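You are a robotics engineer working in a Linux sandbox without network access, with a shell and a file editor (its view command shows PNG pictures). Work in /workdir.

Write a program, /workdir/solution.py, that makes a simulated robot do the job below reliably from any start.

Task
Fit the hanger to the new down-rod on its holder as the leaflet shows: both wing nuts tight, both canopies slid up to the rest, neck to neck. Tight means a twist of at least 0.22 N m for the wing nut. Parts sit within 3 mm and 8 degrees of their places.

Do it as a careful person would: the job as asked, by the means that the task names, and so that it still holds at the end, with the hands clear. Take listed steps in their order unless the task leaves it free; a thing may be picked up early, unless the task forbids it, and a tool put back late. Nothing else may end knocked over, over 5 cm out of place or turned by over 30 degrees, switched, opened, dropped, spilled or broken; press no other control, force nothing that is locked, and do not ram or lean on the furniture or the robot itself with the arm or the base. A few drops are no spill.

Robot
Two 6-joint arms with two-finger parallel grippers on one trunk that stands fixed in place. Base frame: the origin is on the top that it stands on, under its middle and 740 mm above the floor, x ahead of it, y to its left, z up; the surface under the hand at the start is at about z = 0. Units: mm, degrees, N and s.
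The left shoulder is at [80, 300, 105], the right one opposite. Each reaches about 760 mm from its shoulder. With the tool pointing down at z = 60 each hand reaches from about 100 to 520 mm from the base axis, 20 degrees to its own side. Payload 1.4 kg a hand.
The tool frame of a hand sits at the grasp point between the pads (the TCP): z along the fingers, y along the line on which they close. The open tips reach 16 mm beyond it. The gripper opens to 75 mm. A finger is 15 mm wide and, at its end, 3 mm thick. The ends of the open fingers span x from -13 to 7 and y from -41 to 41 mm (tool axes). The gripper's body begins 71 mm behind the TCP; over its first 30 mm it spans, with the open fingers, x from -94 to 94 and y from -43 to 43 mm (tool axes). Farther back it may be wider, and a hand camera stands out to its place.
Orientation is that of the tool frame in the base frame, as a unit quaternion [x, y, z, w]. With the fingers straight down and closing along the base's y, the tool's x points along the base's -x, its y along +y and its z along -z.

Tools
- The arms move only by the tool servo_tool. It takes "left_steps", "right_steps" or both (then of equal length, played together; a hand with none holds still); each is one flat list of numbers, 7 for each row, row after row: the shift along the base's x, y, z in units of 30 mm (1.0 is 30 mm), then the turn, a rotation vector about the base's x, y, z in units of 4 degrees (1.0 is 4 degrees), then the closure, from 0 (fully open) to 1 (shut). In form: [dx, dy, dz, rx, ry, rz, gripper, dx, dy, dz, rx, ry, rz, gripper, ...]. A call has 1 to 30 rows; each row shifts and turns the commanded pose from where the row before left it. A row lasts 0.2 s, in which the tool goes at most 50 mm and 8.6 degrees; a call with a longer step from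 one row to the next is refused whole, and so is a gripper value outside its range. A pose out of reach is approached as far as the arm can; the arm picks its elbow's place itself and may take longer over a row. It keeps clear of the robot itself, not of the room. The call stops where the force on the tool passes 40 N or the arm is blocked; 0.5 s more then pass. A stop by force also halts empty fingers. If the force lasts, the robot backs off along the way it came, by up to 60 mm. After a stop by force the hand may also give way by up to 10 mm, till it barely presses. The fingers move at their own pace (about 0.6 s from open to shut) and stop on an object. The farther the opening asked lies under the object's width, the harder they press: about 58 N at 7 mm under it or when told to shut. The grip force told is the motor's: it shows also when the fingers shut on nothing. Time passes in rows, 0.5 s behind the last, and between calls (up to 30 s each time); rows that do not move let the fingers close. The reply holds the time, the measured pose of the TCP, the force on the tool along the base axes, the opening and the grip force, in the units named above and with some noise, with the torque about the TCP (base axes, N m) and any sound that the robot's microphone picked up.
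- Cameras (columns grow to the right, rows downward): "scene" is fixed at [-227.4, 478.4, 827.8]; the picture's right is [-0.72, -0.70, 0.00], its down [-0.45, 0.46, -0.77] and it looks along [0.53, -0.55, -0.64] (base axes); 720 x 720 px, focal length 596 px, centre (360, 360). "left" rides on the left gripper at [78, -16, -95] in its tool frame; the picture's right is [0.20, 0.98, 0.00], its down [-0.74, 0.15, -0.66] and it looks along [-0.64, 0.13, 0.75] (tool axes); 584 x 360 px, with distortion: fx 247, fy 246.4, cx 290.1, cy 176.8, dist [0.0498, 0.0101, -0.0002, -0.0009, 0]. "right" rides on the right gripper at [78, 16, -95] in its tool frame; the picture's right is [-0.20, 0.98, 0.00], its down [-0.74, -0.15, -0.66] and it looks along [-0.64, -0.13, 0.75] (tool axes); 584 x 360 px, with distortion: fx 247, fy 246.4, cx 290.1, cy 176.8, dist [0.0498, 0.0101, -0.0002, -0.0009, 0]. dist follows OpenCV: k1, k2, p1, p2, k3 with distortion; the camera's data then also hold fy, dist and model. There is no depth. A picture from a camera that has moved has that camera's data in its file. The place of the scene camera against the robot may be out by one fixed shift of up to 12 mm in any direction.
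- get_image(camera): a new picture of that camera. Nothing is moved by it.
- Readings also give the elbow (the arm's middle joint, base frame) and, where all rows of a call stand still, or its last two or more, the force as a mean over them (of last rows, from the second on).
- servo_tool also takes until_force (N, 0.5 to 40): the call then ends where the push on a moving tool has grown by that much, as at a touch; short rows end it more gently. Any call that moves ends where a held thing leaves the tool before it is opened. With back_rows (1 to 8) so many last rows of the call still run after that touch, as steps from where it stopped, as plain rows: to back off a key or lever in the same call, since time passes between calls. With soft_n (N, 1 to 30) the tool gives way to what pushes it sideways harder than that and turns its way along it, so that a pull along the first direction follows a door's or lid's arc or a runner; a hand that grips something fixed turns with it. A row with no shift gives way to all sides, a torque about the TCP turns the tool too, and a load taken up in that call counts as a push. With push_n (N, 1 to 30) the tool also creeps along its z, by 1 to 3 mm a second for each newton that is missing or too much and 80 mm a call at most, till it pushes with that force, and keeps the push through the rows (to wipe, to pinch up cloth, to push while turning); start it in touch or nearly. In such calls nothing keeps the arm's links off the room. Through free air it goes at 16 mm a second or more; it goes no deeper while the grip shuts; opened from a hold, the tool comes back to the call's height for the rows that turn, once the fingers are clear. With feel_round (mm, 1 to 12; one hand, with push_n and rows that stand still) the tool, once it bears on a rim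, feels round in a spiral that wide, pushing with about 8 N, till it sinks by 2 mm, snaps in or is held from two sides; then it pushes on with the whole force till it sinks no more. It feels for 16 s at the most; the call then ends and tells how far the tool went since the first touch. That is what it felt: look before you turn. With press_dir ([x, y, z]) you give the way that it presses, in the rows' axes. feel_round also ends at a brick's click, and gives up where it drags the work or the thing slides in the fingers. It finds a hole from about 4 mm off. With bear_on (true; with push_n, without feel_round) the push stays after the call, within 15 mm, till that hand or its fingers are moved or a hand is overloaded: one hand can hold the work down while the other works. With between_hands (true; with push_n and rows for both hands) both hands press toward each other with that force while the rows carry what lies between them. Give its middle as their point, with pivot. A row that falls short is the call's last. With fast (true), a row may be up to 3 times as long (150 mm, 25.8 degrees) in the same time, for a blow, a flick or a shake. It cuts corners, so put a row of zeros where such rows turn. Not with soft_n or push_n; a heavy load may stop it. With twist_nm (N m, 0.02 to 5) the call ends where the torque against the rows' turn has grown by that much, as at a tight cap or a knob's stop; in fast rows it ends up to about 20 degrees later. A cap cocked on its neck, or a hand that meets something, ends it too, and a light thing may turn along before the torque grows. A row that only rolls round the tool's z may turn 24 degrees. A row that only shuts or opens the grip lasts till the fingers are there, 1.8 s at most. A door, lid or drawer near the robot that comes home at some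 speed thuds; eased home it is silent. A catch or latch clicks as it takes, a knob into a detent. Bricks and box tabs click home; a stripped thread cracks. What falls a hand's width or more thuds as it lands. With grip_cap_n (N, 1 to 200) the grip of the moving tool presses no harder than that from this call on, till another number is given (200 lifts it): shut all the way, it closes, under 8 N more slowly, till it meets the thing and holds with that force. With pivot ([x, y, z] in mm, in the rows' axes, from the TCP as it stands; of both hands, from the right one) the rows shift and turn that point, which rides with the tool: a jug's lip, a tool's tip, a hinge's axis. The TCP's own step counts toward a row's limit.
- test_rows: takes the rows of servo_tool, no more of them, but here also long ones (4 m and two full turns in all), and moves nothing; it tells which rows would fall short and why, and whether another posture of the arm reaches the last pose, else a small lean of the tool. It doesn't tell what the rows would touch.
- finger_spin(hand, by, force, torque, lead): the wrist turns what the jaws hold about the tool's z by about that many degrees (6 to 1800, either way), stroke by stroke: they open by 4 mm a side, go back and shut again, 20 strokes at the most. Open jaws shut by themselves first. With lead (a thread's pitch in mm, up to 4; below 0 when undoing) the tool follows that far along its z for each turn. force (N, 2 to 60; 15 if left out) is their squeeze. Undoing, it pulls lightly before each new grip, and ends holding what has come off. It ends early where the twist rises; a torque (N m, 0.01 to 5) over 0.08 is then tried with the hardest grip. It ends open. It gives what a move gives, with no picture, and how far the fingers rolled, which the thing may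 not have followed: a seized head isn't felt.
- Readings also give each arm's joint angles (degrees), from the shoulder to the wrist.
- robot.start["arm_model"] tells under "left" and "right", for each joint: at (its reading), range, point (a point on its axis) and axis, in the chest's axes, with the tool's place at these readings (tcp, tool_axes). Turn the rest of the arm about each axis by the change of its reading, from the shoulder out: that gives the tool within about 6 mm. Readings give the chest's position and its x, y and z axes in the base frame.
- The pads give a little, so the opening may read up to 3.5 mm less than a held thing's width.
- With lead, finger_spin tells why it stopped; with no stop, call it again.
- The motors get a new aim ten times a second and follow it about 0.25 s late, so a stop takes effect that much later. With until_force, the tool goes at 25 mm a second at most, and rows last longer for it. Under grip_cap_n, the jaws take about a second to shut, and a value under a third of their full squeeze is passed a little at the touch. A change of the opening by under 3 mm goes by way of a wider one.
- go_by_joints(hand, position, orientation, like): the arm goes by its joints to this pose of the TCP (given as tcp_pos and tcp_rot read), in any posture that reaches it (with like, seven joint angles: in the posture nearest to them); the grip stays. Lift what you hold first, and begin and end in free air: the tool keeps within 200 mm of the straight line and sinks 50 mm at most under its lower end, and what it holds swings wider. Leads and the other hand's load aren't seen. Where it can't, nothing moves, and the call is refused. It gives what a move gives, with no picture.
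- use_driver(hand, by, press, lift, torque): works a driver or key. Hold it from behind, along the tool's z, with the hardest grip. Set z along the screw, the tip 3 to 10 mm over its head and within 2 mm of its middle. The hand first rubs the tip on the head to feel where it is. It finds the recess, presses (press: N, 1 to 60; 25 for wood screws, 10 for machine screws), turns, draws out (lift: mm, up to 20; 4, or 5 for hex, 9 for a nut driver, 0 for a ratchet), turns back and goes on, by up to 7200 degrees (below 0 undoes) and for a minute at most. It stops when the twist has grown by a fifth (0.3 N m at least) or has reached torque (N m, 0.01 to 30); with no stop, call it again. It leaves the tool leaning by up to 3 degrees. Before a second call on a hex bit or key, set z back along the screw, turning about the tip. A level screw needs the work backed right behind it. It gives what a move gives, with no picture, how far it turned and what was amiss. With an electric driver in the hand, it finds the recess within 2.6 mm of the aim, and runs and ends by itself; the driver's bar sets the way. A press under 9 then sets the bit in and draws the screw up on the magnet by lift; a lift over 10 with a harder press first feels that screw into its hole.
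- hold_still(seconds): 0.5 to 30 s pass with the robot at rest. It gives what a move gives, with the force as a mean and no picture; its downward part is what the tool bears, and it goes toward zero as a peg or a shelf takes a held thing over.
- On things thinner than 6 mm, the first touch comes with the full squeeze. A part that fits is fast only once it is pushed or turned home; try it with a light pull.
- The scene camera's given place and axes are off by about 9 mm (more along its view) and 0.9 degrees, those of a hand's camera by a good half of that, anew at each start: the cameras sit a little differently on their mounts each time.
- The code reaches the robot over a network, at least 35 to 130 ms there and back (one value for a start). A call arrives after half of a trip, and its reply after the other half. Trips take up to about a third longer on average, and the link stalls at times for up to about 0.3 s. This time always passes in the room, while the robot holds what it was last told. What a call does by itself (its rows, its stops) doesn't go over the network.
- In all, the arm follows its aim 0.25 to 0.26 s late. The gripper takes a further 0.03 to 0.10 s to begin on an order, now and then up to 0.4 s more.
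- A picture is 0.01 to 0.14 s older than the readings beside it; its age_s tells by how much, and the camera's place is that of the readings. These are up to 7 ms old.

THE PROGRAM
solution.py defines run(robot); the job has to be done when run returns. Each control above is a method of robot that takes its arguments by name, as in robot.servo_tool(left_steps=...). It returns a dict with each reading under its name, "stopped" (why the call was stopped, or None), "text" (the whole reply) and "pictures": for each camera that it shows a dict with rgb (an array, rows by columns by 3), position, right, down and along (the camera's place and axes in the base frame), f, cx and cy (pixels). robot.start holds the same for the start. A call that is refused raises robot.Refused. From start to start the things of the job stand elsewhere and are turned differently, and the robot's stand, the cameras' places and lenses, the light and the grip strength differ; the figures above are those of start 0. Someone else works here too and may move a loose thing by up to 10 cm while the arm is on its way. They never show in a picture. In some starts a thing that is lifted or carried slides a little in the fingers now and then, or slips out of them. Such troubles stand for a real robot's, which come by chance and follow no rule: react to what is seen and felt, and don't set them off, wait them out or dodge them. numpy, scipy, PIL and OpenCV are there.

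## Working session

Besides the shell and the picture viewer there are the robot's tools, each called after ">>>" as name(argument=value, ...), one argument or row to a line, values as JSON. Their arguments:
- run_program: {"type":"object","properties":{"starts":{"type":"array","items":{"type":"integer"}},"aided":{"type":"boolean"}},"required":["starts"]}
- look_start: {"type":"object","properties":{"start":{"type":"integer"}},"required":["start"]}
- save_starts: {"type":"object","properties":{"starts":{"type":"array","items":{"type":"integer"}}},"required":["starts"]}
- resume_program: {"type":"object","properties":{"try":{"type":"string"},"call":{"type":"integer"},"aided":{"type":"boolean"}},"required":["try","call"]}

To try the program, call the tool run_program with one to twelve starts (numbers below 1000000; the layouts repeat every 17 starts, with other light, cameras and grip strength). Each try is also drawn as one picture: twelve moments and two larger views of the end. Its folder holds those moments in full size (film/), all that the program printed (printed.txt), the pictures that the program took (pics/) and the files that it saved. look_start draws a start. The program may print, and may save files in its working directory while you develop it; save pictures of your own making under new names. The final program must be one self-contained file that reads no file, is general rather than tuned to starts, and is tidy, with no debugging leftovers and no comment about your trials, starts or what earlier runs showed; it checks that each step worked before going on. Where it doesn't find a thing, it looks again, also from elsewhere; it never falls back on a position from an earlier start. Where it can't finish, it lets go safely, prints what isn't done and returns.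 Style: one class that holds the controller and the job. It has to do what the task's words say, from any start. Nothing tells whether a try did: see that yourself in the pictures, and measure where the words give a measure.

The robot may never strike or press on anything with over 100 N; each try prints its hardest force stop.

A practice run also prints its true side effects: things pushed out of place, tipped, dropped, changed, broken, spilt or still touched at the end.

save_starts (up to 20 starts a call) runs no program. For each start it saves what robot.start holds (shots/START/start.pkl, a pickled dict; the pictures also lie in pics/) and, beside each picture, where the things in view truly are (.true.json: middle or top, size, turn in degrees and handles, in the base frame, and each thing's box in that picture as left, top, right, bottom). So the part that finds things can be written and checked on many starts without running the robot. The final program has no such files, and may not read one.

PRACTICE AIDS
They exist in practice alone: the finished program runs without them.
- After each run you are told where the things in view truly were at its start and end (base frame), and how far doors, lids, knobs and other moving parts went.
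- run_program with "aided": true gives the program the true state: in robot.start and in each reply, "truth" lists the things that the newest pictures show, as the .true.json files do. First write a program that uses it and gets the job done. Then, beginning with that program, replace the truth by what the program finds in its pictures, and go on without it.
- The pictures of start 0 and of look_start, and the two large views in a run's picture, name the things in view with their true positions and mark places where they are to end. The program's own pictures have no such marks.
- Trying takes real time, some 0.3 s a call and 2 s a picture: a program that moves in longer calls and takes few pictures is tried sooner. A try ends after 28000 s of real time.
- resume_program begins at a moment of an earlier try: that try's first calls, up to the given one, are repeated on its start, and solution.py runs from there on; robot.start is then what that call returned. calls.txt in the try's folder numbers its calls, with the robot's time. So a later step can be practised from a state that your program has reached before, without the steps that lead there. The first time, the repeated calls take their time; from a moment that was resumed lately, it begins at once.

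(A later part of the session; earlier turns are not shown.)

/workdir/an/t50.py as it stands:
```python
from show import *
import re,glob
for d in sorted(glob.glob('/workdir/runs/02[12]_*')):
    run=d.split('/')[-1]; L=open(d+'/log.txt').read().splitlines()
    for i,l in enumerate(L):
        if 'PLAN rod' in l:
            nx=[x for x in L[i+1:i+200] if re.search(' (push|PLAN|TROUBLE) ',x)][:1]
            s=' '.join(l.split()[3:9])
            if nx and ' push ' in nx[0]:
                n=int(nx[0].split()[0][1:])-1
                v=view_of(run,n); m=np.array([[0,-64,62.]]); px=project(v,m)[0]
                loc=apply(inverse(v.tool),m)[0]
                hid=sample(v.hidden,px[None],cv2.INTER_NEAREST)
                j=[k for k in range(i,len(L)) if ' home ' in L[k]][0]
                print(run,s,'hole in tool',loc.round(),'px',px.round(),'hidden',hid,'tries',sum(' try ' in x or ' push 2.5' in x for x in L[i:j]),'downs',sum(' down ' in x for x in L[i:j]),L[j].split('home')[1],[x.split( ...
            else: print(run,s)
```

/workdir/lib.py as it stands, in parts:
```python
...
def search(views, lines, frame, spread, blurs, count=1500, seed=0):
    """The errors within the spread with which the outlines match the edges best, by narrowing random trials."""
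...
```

View /workdir/tmp/a.png

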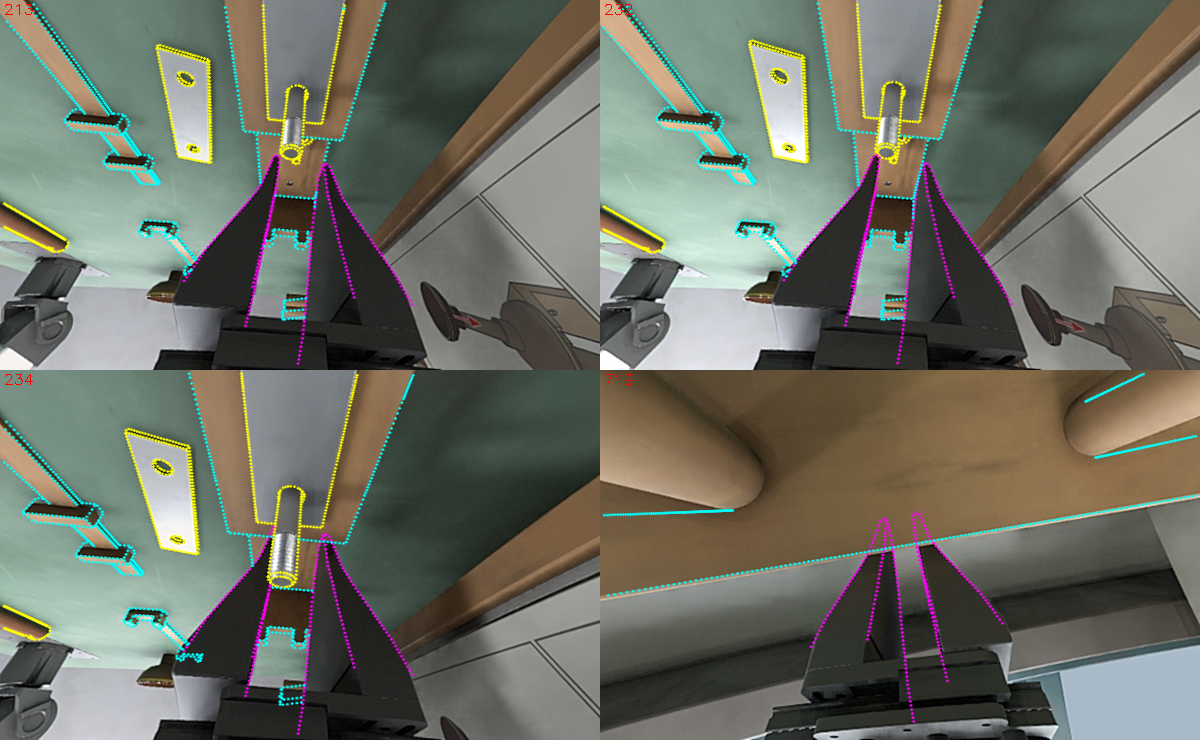

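```bash
cd /workdir/an; sed -i 's/02\[12\]_/02[23]_/' t50.py; python t50.py | sed 's/PLAN rod//; s/33.5 False 19.0//; s/  */ /g' | cut -c1-150; cd ..; python - <<'E'
import re,glob,collections
C=collections.defaultdict(list)
for d in sorted(glob.glob('runs/023_*')):
    kind=None;n=0
    for l in open(d+'/log.txt'):
        m=re.search(r'PLAN (\S+( nut)?) (left|right) \S+ (\S+)',l)
        if m or 'END' in l:
            if kind and n: C[kind].append(n)
            kind=m and m[1]+m[4]; n=0
        if re.search(r' push (2.5|3) ',l): n+=1
for k,v in C.items(): print(k,v)
E
```

```text
022_start511 left 0.74 33.5 False hole in tool [65. 0. 31.] px [322. 53.] hidden [[0]] tries 2 downs 7 33.5 33.34 0.64 [' True 0.89 87 [ 0.17 -0.2 -0.
022_start512 right 0.35 33.5 False hole in tool [54. -3. 56.] px [263. 43.] hidden [[0]] tries 3 downs 6 33.5 33.85 0.34 [' True 0.87 130 [ 0.61 0.21 
022_start513 left 4.04 33.5 False hole in tool [63. -1. 2.] px [341. 31.] hidden [[0]] tries 2 downs 6 33.5 32.88 0.27 [' True 0.87 60 [-0.04 -0.09 0.
022_start515 left 2.16 33.5 False hole in tool [63. 3. 8.] px [337. -9.] hidden [[0]] tries 5 downs 6 33.5 32.87 0.59 [' True 0.88 114 [-0.67 0.53 0.2
022_start517 right 0.85 33.5 False hole in tool [64. -1. 22.] px [262. 9.] hidden [[0]] tries 2 downs 6 33.5 34.1 0.82 [' True 0.96 126 [-0.13 -0.02 0
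022_start519 left 2.45 33.5 False hole in tool [-101. -1. 25.] px [264. 239.] hidden [[1]] tries 2 downs 17 33.5 31.85 0.51 [' True 0.85 137 [ 0.14 0.
022_start520 right 0.49 33.5 False hole in tool [60. -2. 37.] px [255. 40.] hidden [[0]] tries 2 downs 6 33.5 33.12 0.47 [' True 0.77 109 [ 0.45 -0.39
022_start522 right 2.77 33.5 False hole in tool [-59. 5. 39.] px [311. 191.] hidden [[1]] tries 2 downs 7 33.5 33.57 0.19 [' True 0.87 112 [ 0.5 -0.06
022_start523 left 1.72 33.5 False hole in tool [63. 2. 9.] px [328. 13.] hidden [[0]] tries 2 downs 8 33.5 34.63 1.28 [' True 0.91 81 [0.72 0.01 0.01 
022_start525 right 0.64 33.5 False hole in tool [46. 0. 62.] px [268. 40.] hidden [[0]] tries 2 downs 6 33.5 33.8 0.54 [' True 0.74 87 [ 0.08 0.43 -0.
022_start526 right 4.01 33.5 False hole in tool [-193. 6. 35.] px [329. 283.] hidden [[1]] tries 2 downs 11 33.5 42.53 5.2 [' True 0.86 106 [-0.58 -0.
023_start680 right 0.36 33.5 False hole in tool [49. 0. 55.] px [266. 44.] hidden [[0]] tries 2 downs 6 33.5 33.48 0.56 [' True 0.96 90 [ 0.34 0.51 0.
023_start682 right 0.38 33.5 False hole in tool [56. -3. 46.] px [268. 28.] hidden [[0]] tries 2 downs 6 33.5 34.0 0.52 [' True 0.89 131 [ 0.25 -0.05 
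023_start683 left 3.98 33.5 False hole in tool [63. -1. -1.] px [333. 35.] hidden [[0]] tries 11 downs 6 33.5 32.74 1.85 [' True 0.72 105 [0.14 0.02 0
023_start683 left 4.68 33.5 False hole in tool [80. -6. -9.] px [340. -39.] hidden [[0]] tries 3 downs 6 33.5 32.74 1.85 [' True 0.72 105 [0.14 0.02 0
023_start684 left 3.96 33.5 False
023_start684 left 5.85 33.5 False hole in tool [80. -1. 7.] px [ 337. -101.] hidden [[0]] tries 2 downs 7 33.5 33.58 0.44 [' True 0.9 138 [-0.7 -0.05 
023_start686 left 4.91 33.5 False
bolt5.5 [1, 1, 1, 1, 1, 1, 1, 1, 1, 1, 1, 1, 1, 1, 1, 1, 1, 1, 1, 2, 1, 1, 1, 1]
strap36.5 [1, 1, 1, 1, 1, 1, 1, 4, 1, 3, 2, 1]
bush33.5 [2, 1, 1, 1, 1, 1, 1, 1, 1, 1, 1, 1]
rod33.5 [1, 1, 4, 2, 1, 4, 1, 3, 1, 1, 1, 10, 1]
reel33.5 [1, 1, 1, 1, 1, 1, 1, 1, 1, 1, 1]
strap14.5 [1, 1, 1, 2, 1, 1, 1, 1, 3, 1, 1]
washer11.2 [2, 2, 3, 2, 1, 1, 1, 1, 1, 1, 1, 1, 1, 1, 1, 2, 1, 2, 2, 1, 1, 1]
wing nut9.2 [1, 1, 1, 1, 1, 1, 1, 1, 1, 1, 2, 14, 1, 1, 1, 5, 1, 14, 2, 1, 1, 1]
canopy95.9 [1, 5, 4, 1, 4, 1, 9, 1, 3]
canopy76.8 [1, 1, 4, 1, 1, 2]
canopy34.0 [1, 1]Traceback (most recent call last):
  File "/workdir/an/t50.py", line 14, in <module>
    j=[k for k in range(i,len(L)) if ' home ' in L[k]][0]
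      ~~~~~~~~~~~~~~~~~~~~~~~~~~~~~~~~~~~~~~~~~~~~~~~~^^^
IndexError: list index out of range
```

```bash
cd /workdir; wc -l src/*.py; grep -n "    def " src/e_job.py | awk '{printf "%s ", $0} END {print ""}' | sed 's/    def //g' | sed 's/(self[^)]*)[:]*//g' | cut -c1-4000
```

```text
   236 src/a_geometry.py
   384 src/b_models.py
   357 src/c_vision.py
   241 src/c_w_finding.py
   200 src/d_planning.py
  1435 src/e_job.py
  2853 total
63:__init__ 83:bolts 87:rod 90:is_fitted 96:reading_in(reply, hand): 99:note 106:note_pose 116:root 122:joint_errors 127:posture 130:tool 133:picture 140:find_mount 142:    rim(line): 145:    tips(view): 165:camera_slopes 175:unsureness 180:absorb 190:place_camera 216:scenery, bench=True): 221:look 229:carry_along(arm, tool): 233:calibrate 248:send 270:follow 289:trim 295:other 298:stand 301:obstacles, planning=False): 311:balls 318:travel 340:park 344:glide 353:hover 358:set_jaws 362:shut 371:reach_costs 377:pose_costs 390:can_reach 397:lookouts, steep=50, slant=0): 429:effort 432:holds_for 443:awkward_holds_for 459:sight_costs 469:plan 492:shove_plan 511:best_plan 522:free_spots 536:staging_plan 557:rescue_plan 572:options 577:choose 592:last_resorts 601:move 611:shove 630:is_in_the_way 644:find_stand 653:sights 665:best_lookout): 677:look_from 687:try_look 698:anchor 715:survey, times=2.0): 737:views_of 750:close_views 753:washer_is_on 762:lacking 765:add_part 782:take_stock 816:find_parts): 832:watch 839:refine, least=0.33): 862:refine_grip 895:grasp 929:may_hold(arm, width): 933:check_load 940:let_go 951:put_down 965:measure_carriers 973:peck 986:can_seat 993:lined_up 1006:shortfalls 1011:progress 1016:is_seated 1021:tool_for 1027:engage 1062:check_bolts 1073:slide_home 1100:push_canopy 1119:stroke 1125:start_nut 1145:nut_grip 1149:stroke_left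 1153:bear_down 1165:tighten 1169:    room(): 1204:retighten 1213:pick_up 1227:lift_clear 1233:advance 1255:fit_part 1279:lose 1286:lay_aside 1294:    resting(rests, count, lift): 1299:    plans(): 1310:free_hand 1326:look_over_holder 1355:inspect 1364:work 1398:get_ready 1412:finish 1428:do_job 
```

```bash
cd /workdir; sed -n 1,420p src/e_job.py
```

```text
# --------------------------------------------------------------------------
# The controller and the job
# --------------------------------------------------------------------------

DEAD_BAND = np.array([0.07, 0.23, 0.16, 0.42, 0.38, 0.45])
LEAST_STEP = np.array([0.02, 0.02, 0.025, 0.04, 0.05, 0.12])
STIFFNESS = np.radians([80, 80, 80, 10, 10, 10])
BASE_PLAY = 0.12
WRIST_PLAY = np.array([0, 0, 0, 0.2, 0.2, 0])
# An arm's errors: joint offsets, give under gravity, passing slack, and its foot's shift and tilt.
OFFSETS, GIVE, SLACK, FOOT = slice(0, 6), slice(6, 12), slice(12, 18), slice(18, 23)
USUAL_ERRORS = np.r_[np.zeros(6), 0, 0.035, 0.07, 0.15, 0.2, 0, np.zeros(8), -1, 0, -0.6]
ERROR_SIZES = np.r_[1.6, 1.6, 1.8, 2.8, 2.6, 2.8, 0.001, 0.015, 0.05, 0.12, 0.15, 0.1,
                    0.11, 0.07, 0.08, 0.09, 0.09, 0.12, 9, 3, 2, 0.3, 0.4]
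STAND_SIZES = np.array([14.0, 14.0, 1.0])
WATCHED = slice(-6, None)
VIEW_NOISE = spread_of(0.2, 0.2, 0.2, 0.07, 0.07, 0.07)
GRIP_DOUBT = spread_of(0.6, 0.3, 0.6, 0.8, 1.5, 1.5)
WOBBLE = spread_of(1.5, 2, 1.5, 5, 4, 5)
SLIDE = spread_of(2.5, 0.3, 2.5, 1.5, 7, 1.5)
BOLT_PLAY = np.c_[spread_of(0.25, 0.25, 0.1, 0, 0, 1), [0.3, 0, 0, 0, 0.8, 0], [0, -0.3, 0, 0.8, 0, 0]]
ROD_PLAY = np.c_[spread_of(0.3, 0.4, 0.3, 0.05, 1, 0.01), [0.8, 0, 0, 0, 0, 0.34]]
PARKED = np.array([70.0, -25, 105, 70, 0, 0])
ELBOW_RESERVE = np.array([0, 0, 8, 0, 0, 0])
TIGHT = 0.4
MOST_STROKES = 55
SHOVE = 32.0
UNSEEN = block(-380, 200, -740, 360, 0, 48)
UNDER_SHELF = block(88, 275, -349, 35, 0, 60)
WORKROOM = block(-45, 45, -420, 30, 0, 130)
HOLDER_ROOM = block(-30, 30, -230, 30, 38, 130)
ROD_ROOM = block(-42, 42, -425, REST_END, 0, 100)
SPOTS = lattice(np.arange(-370, 211, 20), np.arange(-710, 331, 20), [14])
# Offsets for one try after another: along and across the line of sight, and for a bolt's head about its shank.
PECKS = np.array([[0, 0, 0], [0, 0, 0], [1, 0, 0], [-1, 0, 0], [0, 0.9, 10], [0, -0.9, -10], [0, 0, 20], [2, 0, 0],
                  [-2, 0, 0], [1, 1, -20], [-1, -1, 10], [1, -1, -10], [-1, 1, 30], [0, 0, 0]])


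def is_on_holder(thing):
    return not (thing.hanging or thing.plan) and distances(HOLDER_ROOM, thing.frame[None, :3, 3])[0, 0] < 0


def way_left(canopy, target):
    return (target.frames[0] - canopy.frame)[1, 3]


def is_home(canopy, target, tolerance=1.9):
    """Whether a canopy is at its stop. Each push aims farther past it, so the look of a gap counts for less."""
    return way_left(canopy, target) < min(tolerance + 0.7 * canopy.pushes, 5)


class Trouble(Exception):
    """A step did not work as meant."""


class Missing(Trouble):
    """A part is not where it was last seen."""


class HangerFitter:
    """All poses are kept in the bench's frame; only readings and aims are in the robot's base frame."""

    def __init__(self, robot):
        self.robot = robot
        self.errors = np.r_[np.zeros(3), USUAL_ERRORS, USUAL_ERRORS, np.zeros(6)]
        self.sizes = np.r_[STAND_SIZES, ERROR_SIZES, ERROR_SIZES, np.zeros(6)]
        self.watched = None
        self.doubt = np.diag(self.sizes ** 2)
        self.arms = {}
        for k, hand in enumerate(HANDS):
            reading = self.reading_in(robot.start, hand)
            self.arms[hand] = Record(
                name=hand, index=3 + len(ERROR_SIZES) * k + np.arange(len(ERROR_SIZES)), aim=reading, closure=0.0,
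                joints=joints_for(ROOTS[hand], reading), play=0.0, expected=reading, trimming=0.3,
                load=None, parked=PARKED * [1 - 2 * k, 1, 1, 1, 1, 1],
                mount=inverse(reading) @ camera_of(robot.start["pictures"][hand]), blur=0.0,
                lens=lens_of(robot.start["pictures"][hand]))
        self.note(robot.start)
        self.things, self.fitted, self.chance = [], [None] * len(STEPS), np.random.default_rng(0)
        self.searching, self.last_seen, self.misses, self.upset, self.setbacks = True, None, [], False, 0

    @property
    def bolts(self):
        return self.fitted[:2]

    @property
    def rod(self):
        return self.fitted[4]

    def is_fitted(self, thing):
        return any(thing is other for other in self.fitted)

    # ---- where the arms truly are ----

    @staticmethod
    def reading_in(reply, hand):
        return pose(reply[hand + "_tcp_pos"], Rotation.from_quat(reply[hand + "_tcp_rot"]).as_matrix())

    def note(self, reply):
        self.reply = reply
        for hand, arm in self.arms.items():
            self.note_pose(arm, self.reading_in(reply, hand))
            arm.width = reply[hand + "_gripper_width"]
            arm.force = np.array(reply[hand + "_contact_force"])

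    def note_pose(self, arm, reading):
        """Take a new reading; what was known of the joints' slack fades as they move."""
        joints = joints_for(ROOTS[arm.name], reading)
        keep = np.ones(len(self.errors))
        keep[arm.index[SLACK]] = np.exp(-np.abs(joints - arm.joints).max() / 25 - np.abs(joints - arm.joints) / 8)
        self.errors *= keep
        self.doubt = self.doubt * np.outer(keep, keep) + np.diag((1 - keep ** 2) * self.sizes ** 2)
        arm.play = np.clip(arm.play + joints[0] - arm.joints[0], -BASE_PLAY, BASE_PLAY)
        arm.joints, arm.reading = joints, reading

    def root(self, arm, errors=None):
        errors = self.errors if errors is None else errors
        foot = errors[arm.index[FOOT]]
        stand = pose((*errors[:2], 0), turn(Z, errors[2]))
        return stand @ ROOTS[arm.name] @ pose(foot[:3], turn([*foot[3:], 0]))

    def joint_errors(self, arm, joints, errors=None):
        own = (self.errors if errors is None else errors)[arm.index]
        torques = gravity_torques(joints)
        return own[OFFSETS] + own[GIVE] * torques + own[SLACK] + WRIST_PLAY * np.tanh(torques / 0.15)

    def posture(self, arm, errors=None):
        return arm.joints + self.joint_errors(arm, arm.joints, errors) - arm.play * np.eye(6)[0]

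    def tool(self, arm, errors=None):
        return tool_at(self.root(arm, errors), self.posture(arm, errors))

    def picture(self, arm):
        rgb = self.robot.get_image(camera=arm.name)["pictures"][arm.name]["rgb"]
        view = Record(rgb=sharpened(rgb, arm.blur), plain=rgb, lens=arm.lens, camera=arm.mount, fields={},
                      width=arm.width, arm=arm)
        view.hidden = gripper_mask(view, np.eye(4), arm.width)
        return view

    def find_mount(self, arm, views):
        """Where the camera sits on the gripper and how it blurs, from the fingers in views at several openings."""
        def rim(line):
            return (line.materials[:, 0] != line.materials[:, 1]) & (line.points[:, 2] > -45)

        def tips(view):
            line = outline(view, finger_mesh(view.width), np.eye(4))
            return subset(line, rim(line) & (line.points[:, 2] > -25))

        shifts, scores = lattice(*[np.arange(-15, 15.1, 1.5)] * 3), 0
        for view in views:
            view.camera = arm.mount
            line = tips(view)
            scores = scores + edge_scores(view, line.points - shifts[:, None], line.normals, 3).sum(1)
        centre = pose(arm.mount[:3, 3])
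        found = fit(views, [placed(finger_mesh(view.width), inverse(centre)) for view in views], centre,
                    spread_of(4, 4, 4, 0.3, 0.3, 0.3), (5, 3, 2, 2), keep=lambda line: rim(
                        Record(materials=line.materials, points=apply(centre, line.points))),
                    errors=np.r_[-shifts[scores.argmax()] / 4, 0, 0, 0])
        arm.mount = centre @ inverse(found.frame) @ arm.mount
        for view in views:
            view.camera = arm.mount
        arm.blur = np.median(np.concatenate([[0.5], *[blurs_along(view, tips(view)) for view in views]]))
        self.say("mount", arm.name, found.share, arm.blur, arm.mount[:3, 3])  #dev

    def camera_slopes(self, arm, point):
        """How a point that rides with the camera moves and turns with each of the errors."""
        tool, slopes = self.tool(arm), np.zeros((6, len(self.errors)))
        rider = inverse(tool) @ pose(point)
        for k in (0, 1, 2, *arm.index):
            errors = self.errors.copy()
            errors[k] += 0.01
            slopes[:, k] = difference(self.tool(arm, errors) @ rider, tool @ rider) / 0.01
        return slopes

    def unsureness(self, arm):
        """How far the tool may be from where it is thought to be."""
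        slopes = self.camera_slopes(arm, self.tool(arm)[:3, 3])[:3]
        return min(1.5 * np.sqrt(np.linalg.eigvalsh(slopes @ self.doubt @ slopes.T)[-1]), 35.0)

    def absorb(self, found, slopes, spread, doubt):
        """Update the errors from a fit within the spread, whose pose depends on them by the slopes."""
        gain = doubt @ np.linalg.solve(spread, slopes).T
        self.errors = self.errors + gain @ found.errors
        self.doubt = doubt - gain @ (np.eye(6) - found.doubt) @ gain.T
        if self.watched:
            self.watched.frame = nudged(self.watched.frame, self.errors[WATCHED])
            self.watched.spread = root_of(self.doubt[WATCHED, WATCHED])
        self.errors[WATCHED] = 0

    def place_camera(self, arm, view):
        """Set the view's camera from the readings, and improve it and the arm's errors from the bench's edges."""
        camera = view.camera = self.tool(arm) @ arm.mount
        centre = pose(camera[:3, 3])
        slopes = -self.camera_slopes(arm, camera[:3, 3])
        mesh, around = placed(BENCH_MESH, inverse(centre)), self.scenery(bench=False)
        more = np.zeros(len(self.errors))
        more[arm.index] = 0.3 * ERROR_SIZES
        best = None
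        for doubt in (self.doubt, self.doubt + np.diag(more ** 2)):
            spread = root_of(slopes @ doubt @ slopes.T + VIEW_NOISE ** 2)
            found = fit_bench(view, mesh, centre, spread, around)
            needed = max(np.interp(found.loose, (1.5, 5), (0.45, 0.6)), best[0].share + 0.1 if best else 0)
            if found.share > needed and found.support > np.interp(found.loose, (1.5, 8), (20, 110)):
                best = found, slopes, spread, doubt
            if found.loose > 8 or found.share > 0.58 or found.total < 200:
                break
        view.anchored = best is not None
        view.found = best[0] if best else found  #dev
        if best:
            self.absorb(*best)
            view.camera = nudged(camera, -best[2] @ best[0].errors)
        view.tool = view.camera @ inverse(arm.mount)
        view.fields.clear()
        return view

    def scenery(self, without=(), bench=True):
        meshes = [placed(thing.kind.mesh, thing.frame) for thing in self.things
                  if not any(thing is skipped for skipped in without)] + [BENCH_MESH] * bench
        return joined(*meshes) if meshes else None

    def look(self, arm):
        view = self.picture(arm)
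        self.carry_along(arm, self.tool(arm))
        self.place_camera(arm, view)
        self.carry_along(arm, view.tool)
        return view

    @staticmethod
    def carry_along(arm, tool):
        if arm.load:
            arm.load.thing.frame = tool @ arm.load.grip

    def calibrate(self):
        """Find the cameras' true mounts from pictures of the fingers at several openings."""
        views = {hand: [] for hand in HANDS}
        for closure in (0.0, 0.5, 0.8, 1.0):
            rows = [0.0] * 6 + [closure]
            self.note(self.robot.servo_tool(left_steps=rows * 3, right_steps=rows * 3))
            for hand, arm in self.arms.items():
                arm.closure = closure
                views[hand].append(self.picture(arm))
                views[hand][-1].hidden = None
        for hand, arm in self.arms.items():
            self.find_mount(arm, views[hand])

    # ---- moving ----

    def send(self, arm, aims, still=0, **options):
        """Play a row for each aim, then rows that stand still. False where the robot stopped short."""
        rows, last = [], arm.aim
        for aim in aims:
            step = difference(aim, last)
            count = int(max(np.linalg.norm(step[:3]) / 48, np.linalg.norm(step[3:]) / 8.4)) + 1
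            rows += [np.r_[step[:3] / 30 / count, step[3:] / 4 / count, arm.closure]] * count
            last = aim
        rows += [np.r_[np.zeros(6), arm.closure]] * still
        for first in range(0, len(rows), 30):
            steps = {arm.name + "_steps": np.concatenate(rows[first:first + 30]).tolist()}
            try:
                self.note(self.robot.servo_tool(**steps, **options))
            except self.robot.Refused as refusal:
                arm.aim, arm.trimming = arm.reading, 0.6
                raise Trouble(f"a move was refused: {refusal}") from refusal
            if self.reply["stopped"] or "out of reach" in self.reply["text"]:
                arm.aim, arm.trimming = arm.reading, 0.6
                return False
        arm.aim = last
        return True

    def follow(self, arm, postures, still=0, **options):
        """Go through true postures, each joint's aim leading by what friction and the load's weight hold it back."""
        wanted = postures - self.joint_errors(arm, postures)
        wanted = postures - self.joint_errors(arm, wanted)
        if joint_margin(wanted[-1]) < min(joint_margin(arm.joints), 0) - 2.5:
            raise Trouble("a place is out of reach")
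        aims, last, play, way = [], arm.joints - arm.play * np.eye(6)[0], arm.play, np.zeros(6)
        for joints in wanted:
            moving = np.abs(joints - last) > LEAST_STEP
            way, last = np.where(moving, np.sign(joints - last), way), np.where(moving, joints, last)
            play = way[0] * BASE_PLAY if way[0] else play
            aims.append(joints + way * DEAD_BAND + play * np.eye(6)[0])
        if arm.load:
            aims -= gravity_torques(postures, [(6, arm.load.thing.kind.mass, arm.load.grip[:3, 3])]) / STIFFNESS
        arm.expected = tool_at(ROOTS[arm.name], wanted[-1] + play * np.eye(6)[0])
        arm.way = way  #dev
        aims = np.clip(aims, JOINT_LOW + 0.5 - ELBOW_RESERVE, JOINT_HIGH - 0.5)
        return self.send(arm, tool_at(ROOTS[arm.name], aims), still, **options)

    def trim(self, arm):
        """At rest in free air: rows are relative, so take a share of the miss as an error in the aim kept track of."""
        miss = difference(arm.reading, arm.expected)
        arm.aim = nudged(arm.aim, arm.trimming * np.clip(miss, -4, 4))
        arm.trimming = max(arm.trimming / (1 + arm.trimming), 0.18)

    def other(self, arm):
        return self.arms[HANDS[arm.name == "left"]]

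    def stand(self):
        return pose((*self.errors[:2], 0), turn(Z, self.errors[2]))

    def obstacles(self, arm, without=(), planning=False):
        """All that this arm must keep off; when planning, the other arm counts as parked."""
        other = self.other(arm)
        loads = [held.load.thing for held in self.arms.values() if held.load]
        things = [moved(thing.kind.solids, thing.frame) for thing in self.things
                  if not any(thing is skipped for skipped in (*without, *loads))]
        links = link_frames(self.root(other), other.parked if planning else self.posture(other))
        return np.concatenate([BENCH_SOLIDS, moved(ROBOT_SOLIDS, self.stand()), arm_solids(links), *things]
                              + [UNSEEN] * (self.searching and not loads))

    def balls(self, arm):
        balls = gripper_balls(arm.name, arm.width)
        if arm.load:
            own = arm.load.thing.kind.balls
            balls = np.r_[balls, np.c_[apply(arm.load.grip, own[:, :3]), own[:, 3]]]
        return balls

    def travel(self, arm, goal):
        """Go to a tool pose through free air, the slower the nearer anything is, and come to rest there."""
        root, balls, solids = self.root(arm), self.balls(arm), self.obstacles(arm)
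        end, opening = joints_for(root, goal), arm.width if arm.load else OPEN * (1 - arm.closure)
        if clearance(root, end, gripper_balls(arm.name, opening), self.obstacles(arm, self.things))[0] < 0:
            raise Trouble("there is no room for the hand")
        path = free_path(root, self.posture(arm), end, balls, solids, 22 + self.unsureness(arm),
                         self.joint_errors(arm, arm.joints))
        if path is None:
            raise Trouble("no free way")
        tools = tool_at(root, path)
        lengths = np.linalg.norm(np.diff(carried(tools, balls), axis=0), axis=2).max(1)
        turns = np.linalg.norm(turn_of(tools[1:, :3, :3] @ tools[:-1, :3, :3].transpose(0, 2, 1)), axis=1)
        speeds = np.clip(8 + 1.2 * clearance(root, path, balls, solids), 10, 45)
        times = np.r_[0, np.cumsum(np.maximum(lengths / speeds[1:], turns / 7.5))]
        ramp = np.linspace(0, 1, int(times[-1]) + 4)[1:]
        ramp = np.cumsum(np.minimum(np.minimum(ramp, ramp[::-1]) * len(ramp) / 3, 1))
        postures = np.stack([np.interp(ramp / ramp[-1] * times[-1], times, column) for column in path.T], 1)
        if not self.follow(arm, postures, 3):
            raise Trouble("the arm was stopped on its way")
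        self.trim(arm)

    def park(self, arm):
        if np.abs(self.posture(arm) - arm.parked).max() > 5:
            self.travel(arm, tool_at(self.root(arm), arm.parked))

    def glide(self, arm, goal, speed=6.0, still=0):
        """Go straight to a tool pose, by speed millimetres a row."""
        step = difference(goal, self.tool(arm))
        count = int(max(np.linalg.norm(step[:3]), 2 * np.linalg.norm(step[3:])) / speed) + 1
        postures = joints_for(self.root(arm), between(self.tool(arm), goal, count))
        if not self.follow(arm, postures, still):
            raise Trouble("the hand was stopped")
        self.carry_along(arm, self.tool(arm))

    def hover(self, arm, goal, speed=6.0):
        """Go straight to a tool pose in free air and come to rest there."""
        self.glide(arm, goal, speed, still=3)
        self.trim(arm)

    def set_jaws(self, arm, opening, still=2, **options):
        arm.closure = float(np.clip(1 - opening / OPEN, 0, 1))
        self.send(arm, [], still, **options)

    def shut(self, arm, force):
        for _ in range(4):
            before = arm.width
            self.set_jaws(arm, 0, still=2, grip_cap_n=force)
            if abs(arm.width - before) < 0.5 or self.reply[arm.name + "_gripper_force"] > 0.5 * min(force, 50):
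                break

    # ---- choosing poses ----

    def reach_costs(self, arm, tools):
        """The postures for tool poses, and a cost that grows as they near the joints' limits."""
        joints = joints_for(self.root(arm), tools)
        margin = joint_margin(joints - self.joint_errors(arm, arm.joints))
        return joints, np.where(margin > 3, np.maximum(14 - margin, 0) ** 2 / 40, np.inf)

    def pose_costs(self, arm, stages, opening, solids, spare=4.0):
        """Costs for hands that pass through stages: pairs of tool poses and the gap wanted there."""
        balls = gripper_balls(arm.name, opening)
        stages = [(*self.reach_costs(arm, tools), gap) for tools, gap in stages]
        costs = np.max([cost for _, cost, _ in stages], 0)
        for joints, _, wanted in stages:
            left = np.flatnonzero(np.isfinite(costs))
            if len(left):
                unique, back = np.unique(joints[left].round(2), axis=0, return_inverse=True)
                gaps = clearance(self.root(arm), unique, balls, solids, spare)[back.ravel()]
                costs[left] += np.where(gaps > 1.2, 3 * np.maximum(1 - gaps / wanted, 0) ** 2, np.inf)
        return costs

    def can_reach(self, arm, tool, opening, thing, give):
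        """Whether the hand could still stand at this pose around the thing, if need be higher or nearer by give."""
        nearer = unit((self.root(arm) - tool)[:3, 3] * [1, 1, 0])
        joints = joints_for(self.root(arm), all_shifted([tool] * 3, give * np.array([Z, 0 * Z, 0.7 * nearer])))
        gaps = clearance(self.root(arm), joints, gripper_balls(arm.name, opening), self.obstacles(arm, [thing]))
        return ((gaps > 0.5) & (joint_margin(joints - self.joint_errors(arm, arm.joints)) > 1)).any()

    def lookouts(self, arm, points, near, far, unlike=(), steep=50, slant=0):
        """Batches of tool poses from which the camera sees one of the points, the handiest first.

        Those that look down at about the slant are preferred; those that look along a direction in unlike come last.
        """
        chance, count = self.chance, 4000
        points = np.atleast_2d(points)[chance.integers(len(np.atleast_2d(points)), size=count)]
        towards = unit(np.c_[chance.uniform(-1, 1, (count, 2)) * np.tan(np.radians(steep)), -np.ones(count)])
        rays = unit(np.c_[chance.uniform(-0.35, 0.35, count), chance.uniform(-0.45, -0.12, count), np.ones(count)])
        frames = []
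        for ahead, other in ((towards, chance.normal(size=(count, 3))), (rays, X)):
            aside = unit(np.cross(ahead, other))
            frames.append(np.stack([aside, np.cross(ahead, aside), ahead], -1))
        cameras, ranges = np.tile(np.eye(4), (count, 1, 1)), chance.uniform(near, far, count)
        cameras[:, :3, :3] = frames[0] @ frames[1].transpose(0, 2, 1)
        cameras[:, :3, 3] = points - towards * ranges[:, None]
        tools = cameras @ inverse(arm.mount)
        joints, costs = self.reach_costs(arm, tools)
        costs += self.effort(arm, joints) + (ranges - near) / 40
        costs += (6 + slant / 3) * np.abs(np.cos(np.radians(slant)) + towards[:, 2])
        for direction in unlike:
            costs += 8 * np.maximum(1 - np.degrees(np.arccos(np.clip(towards @ direction, -1, 1))) / 35, 0)
        order = np.argsort(costs)[:min(np.isfinite(costs).sum(), 600)]
        balls, solids, gap = self.balls(arm), self.obstacles(arm), 18 + self.unsureness(arm)
```

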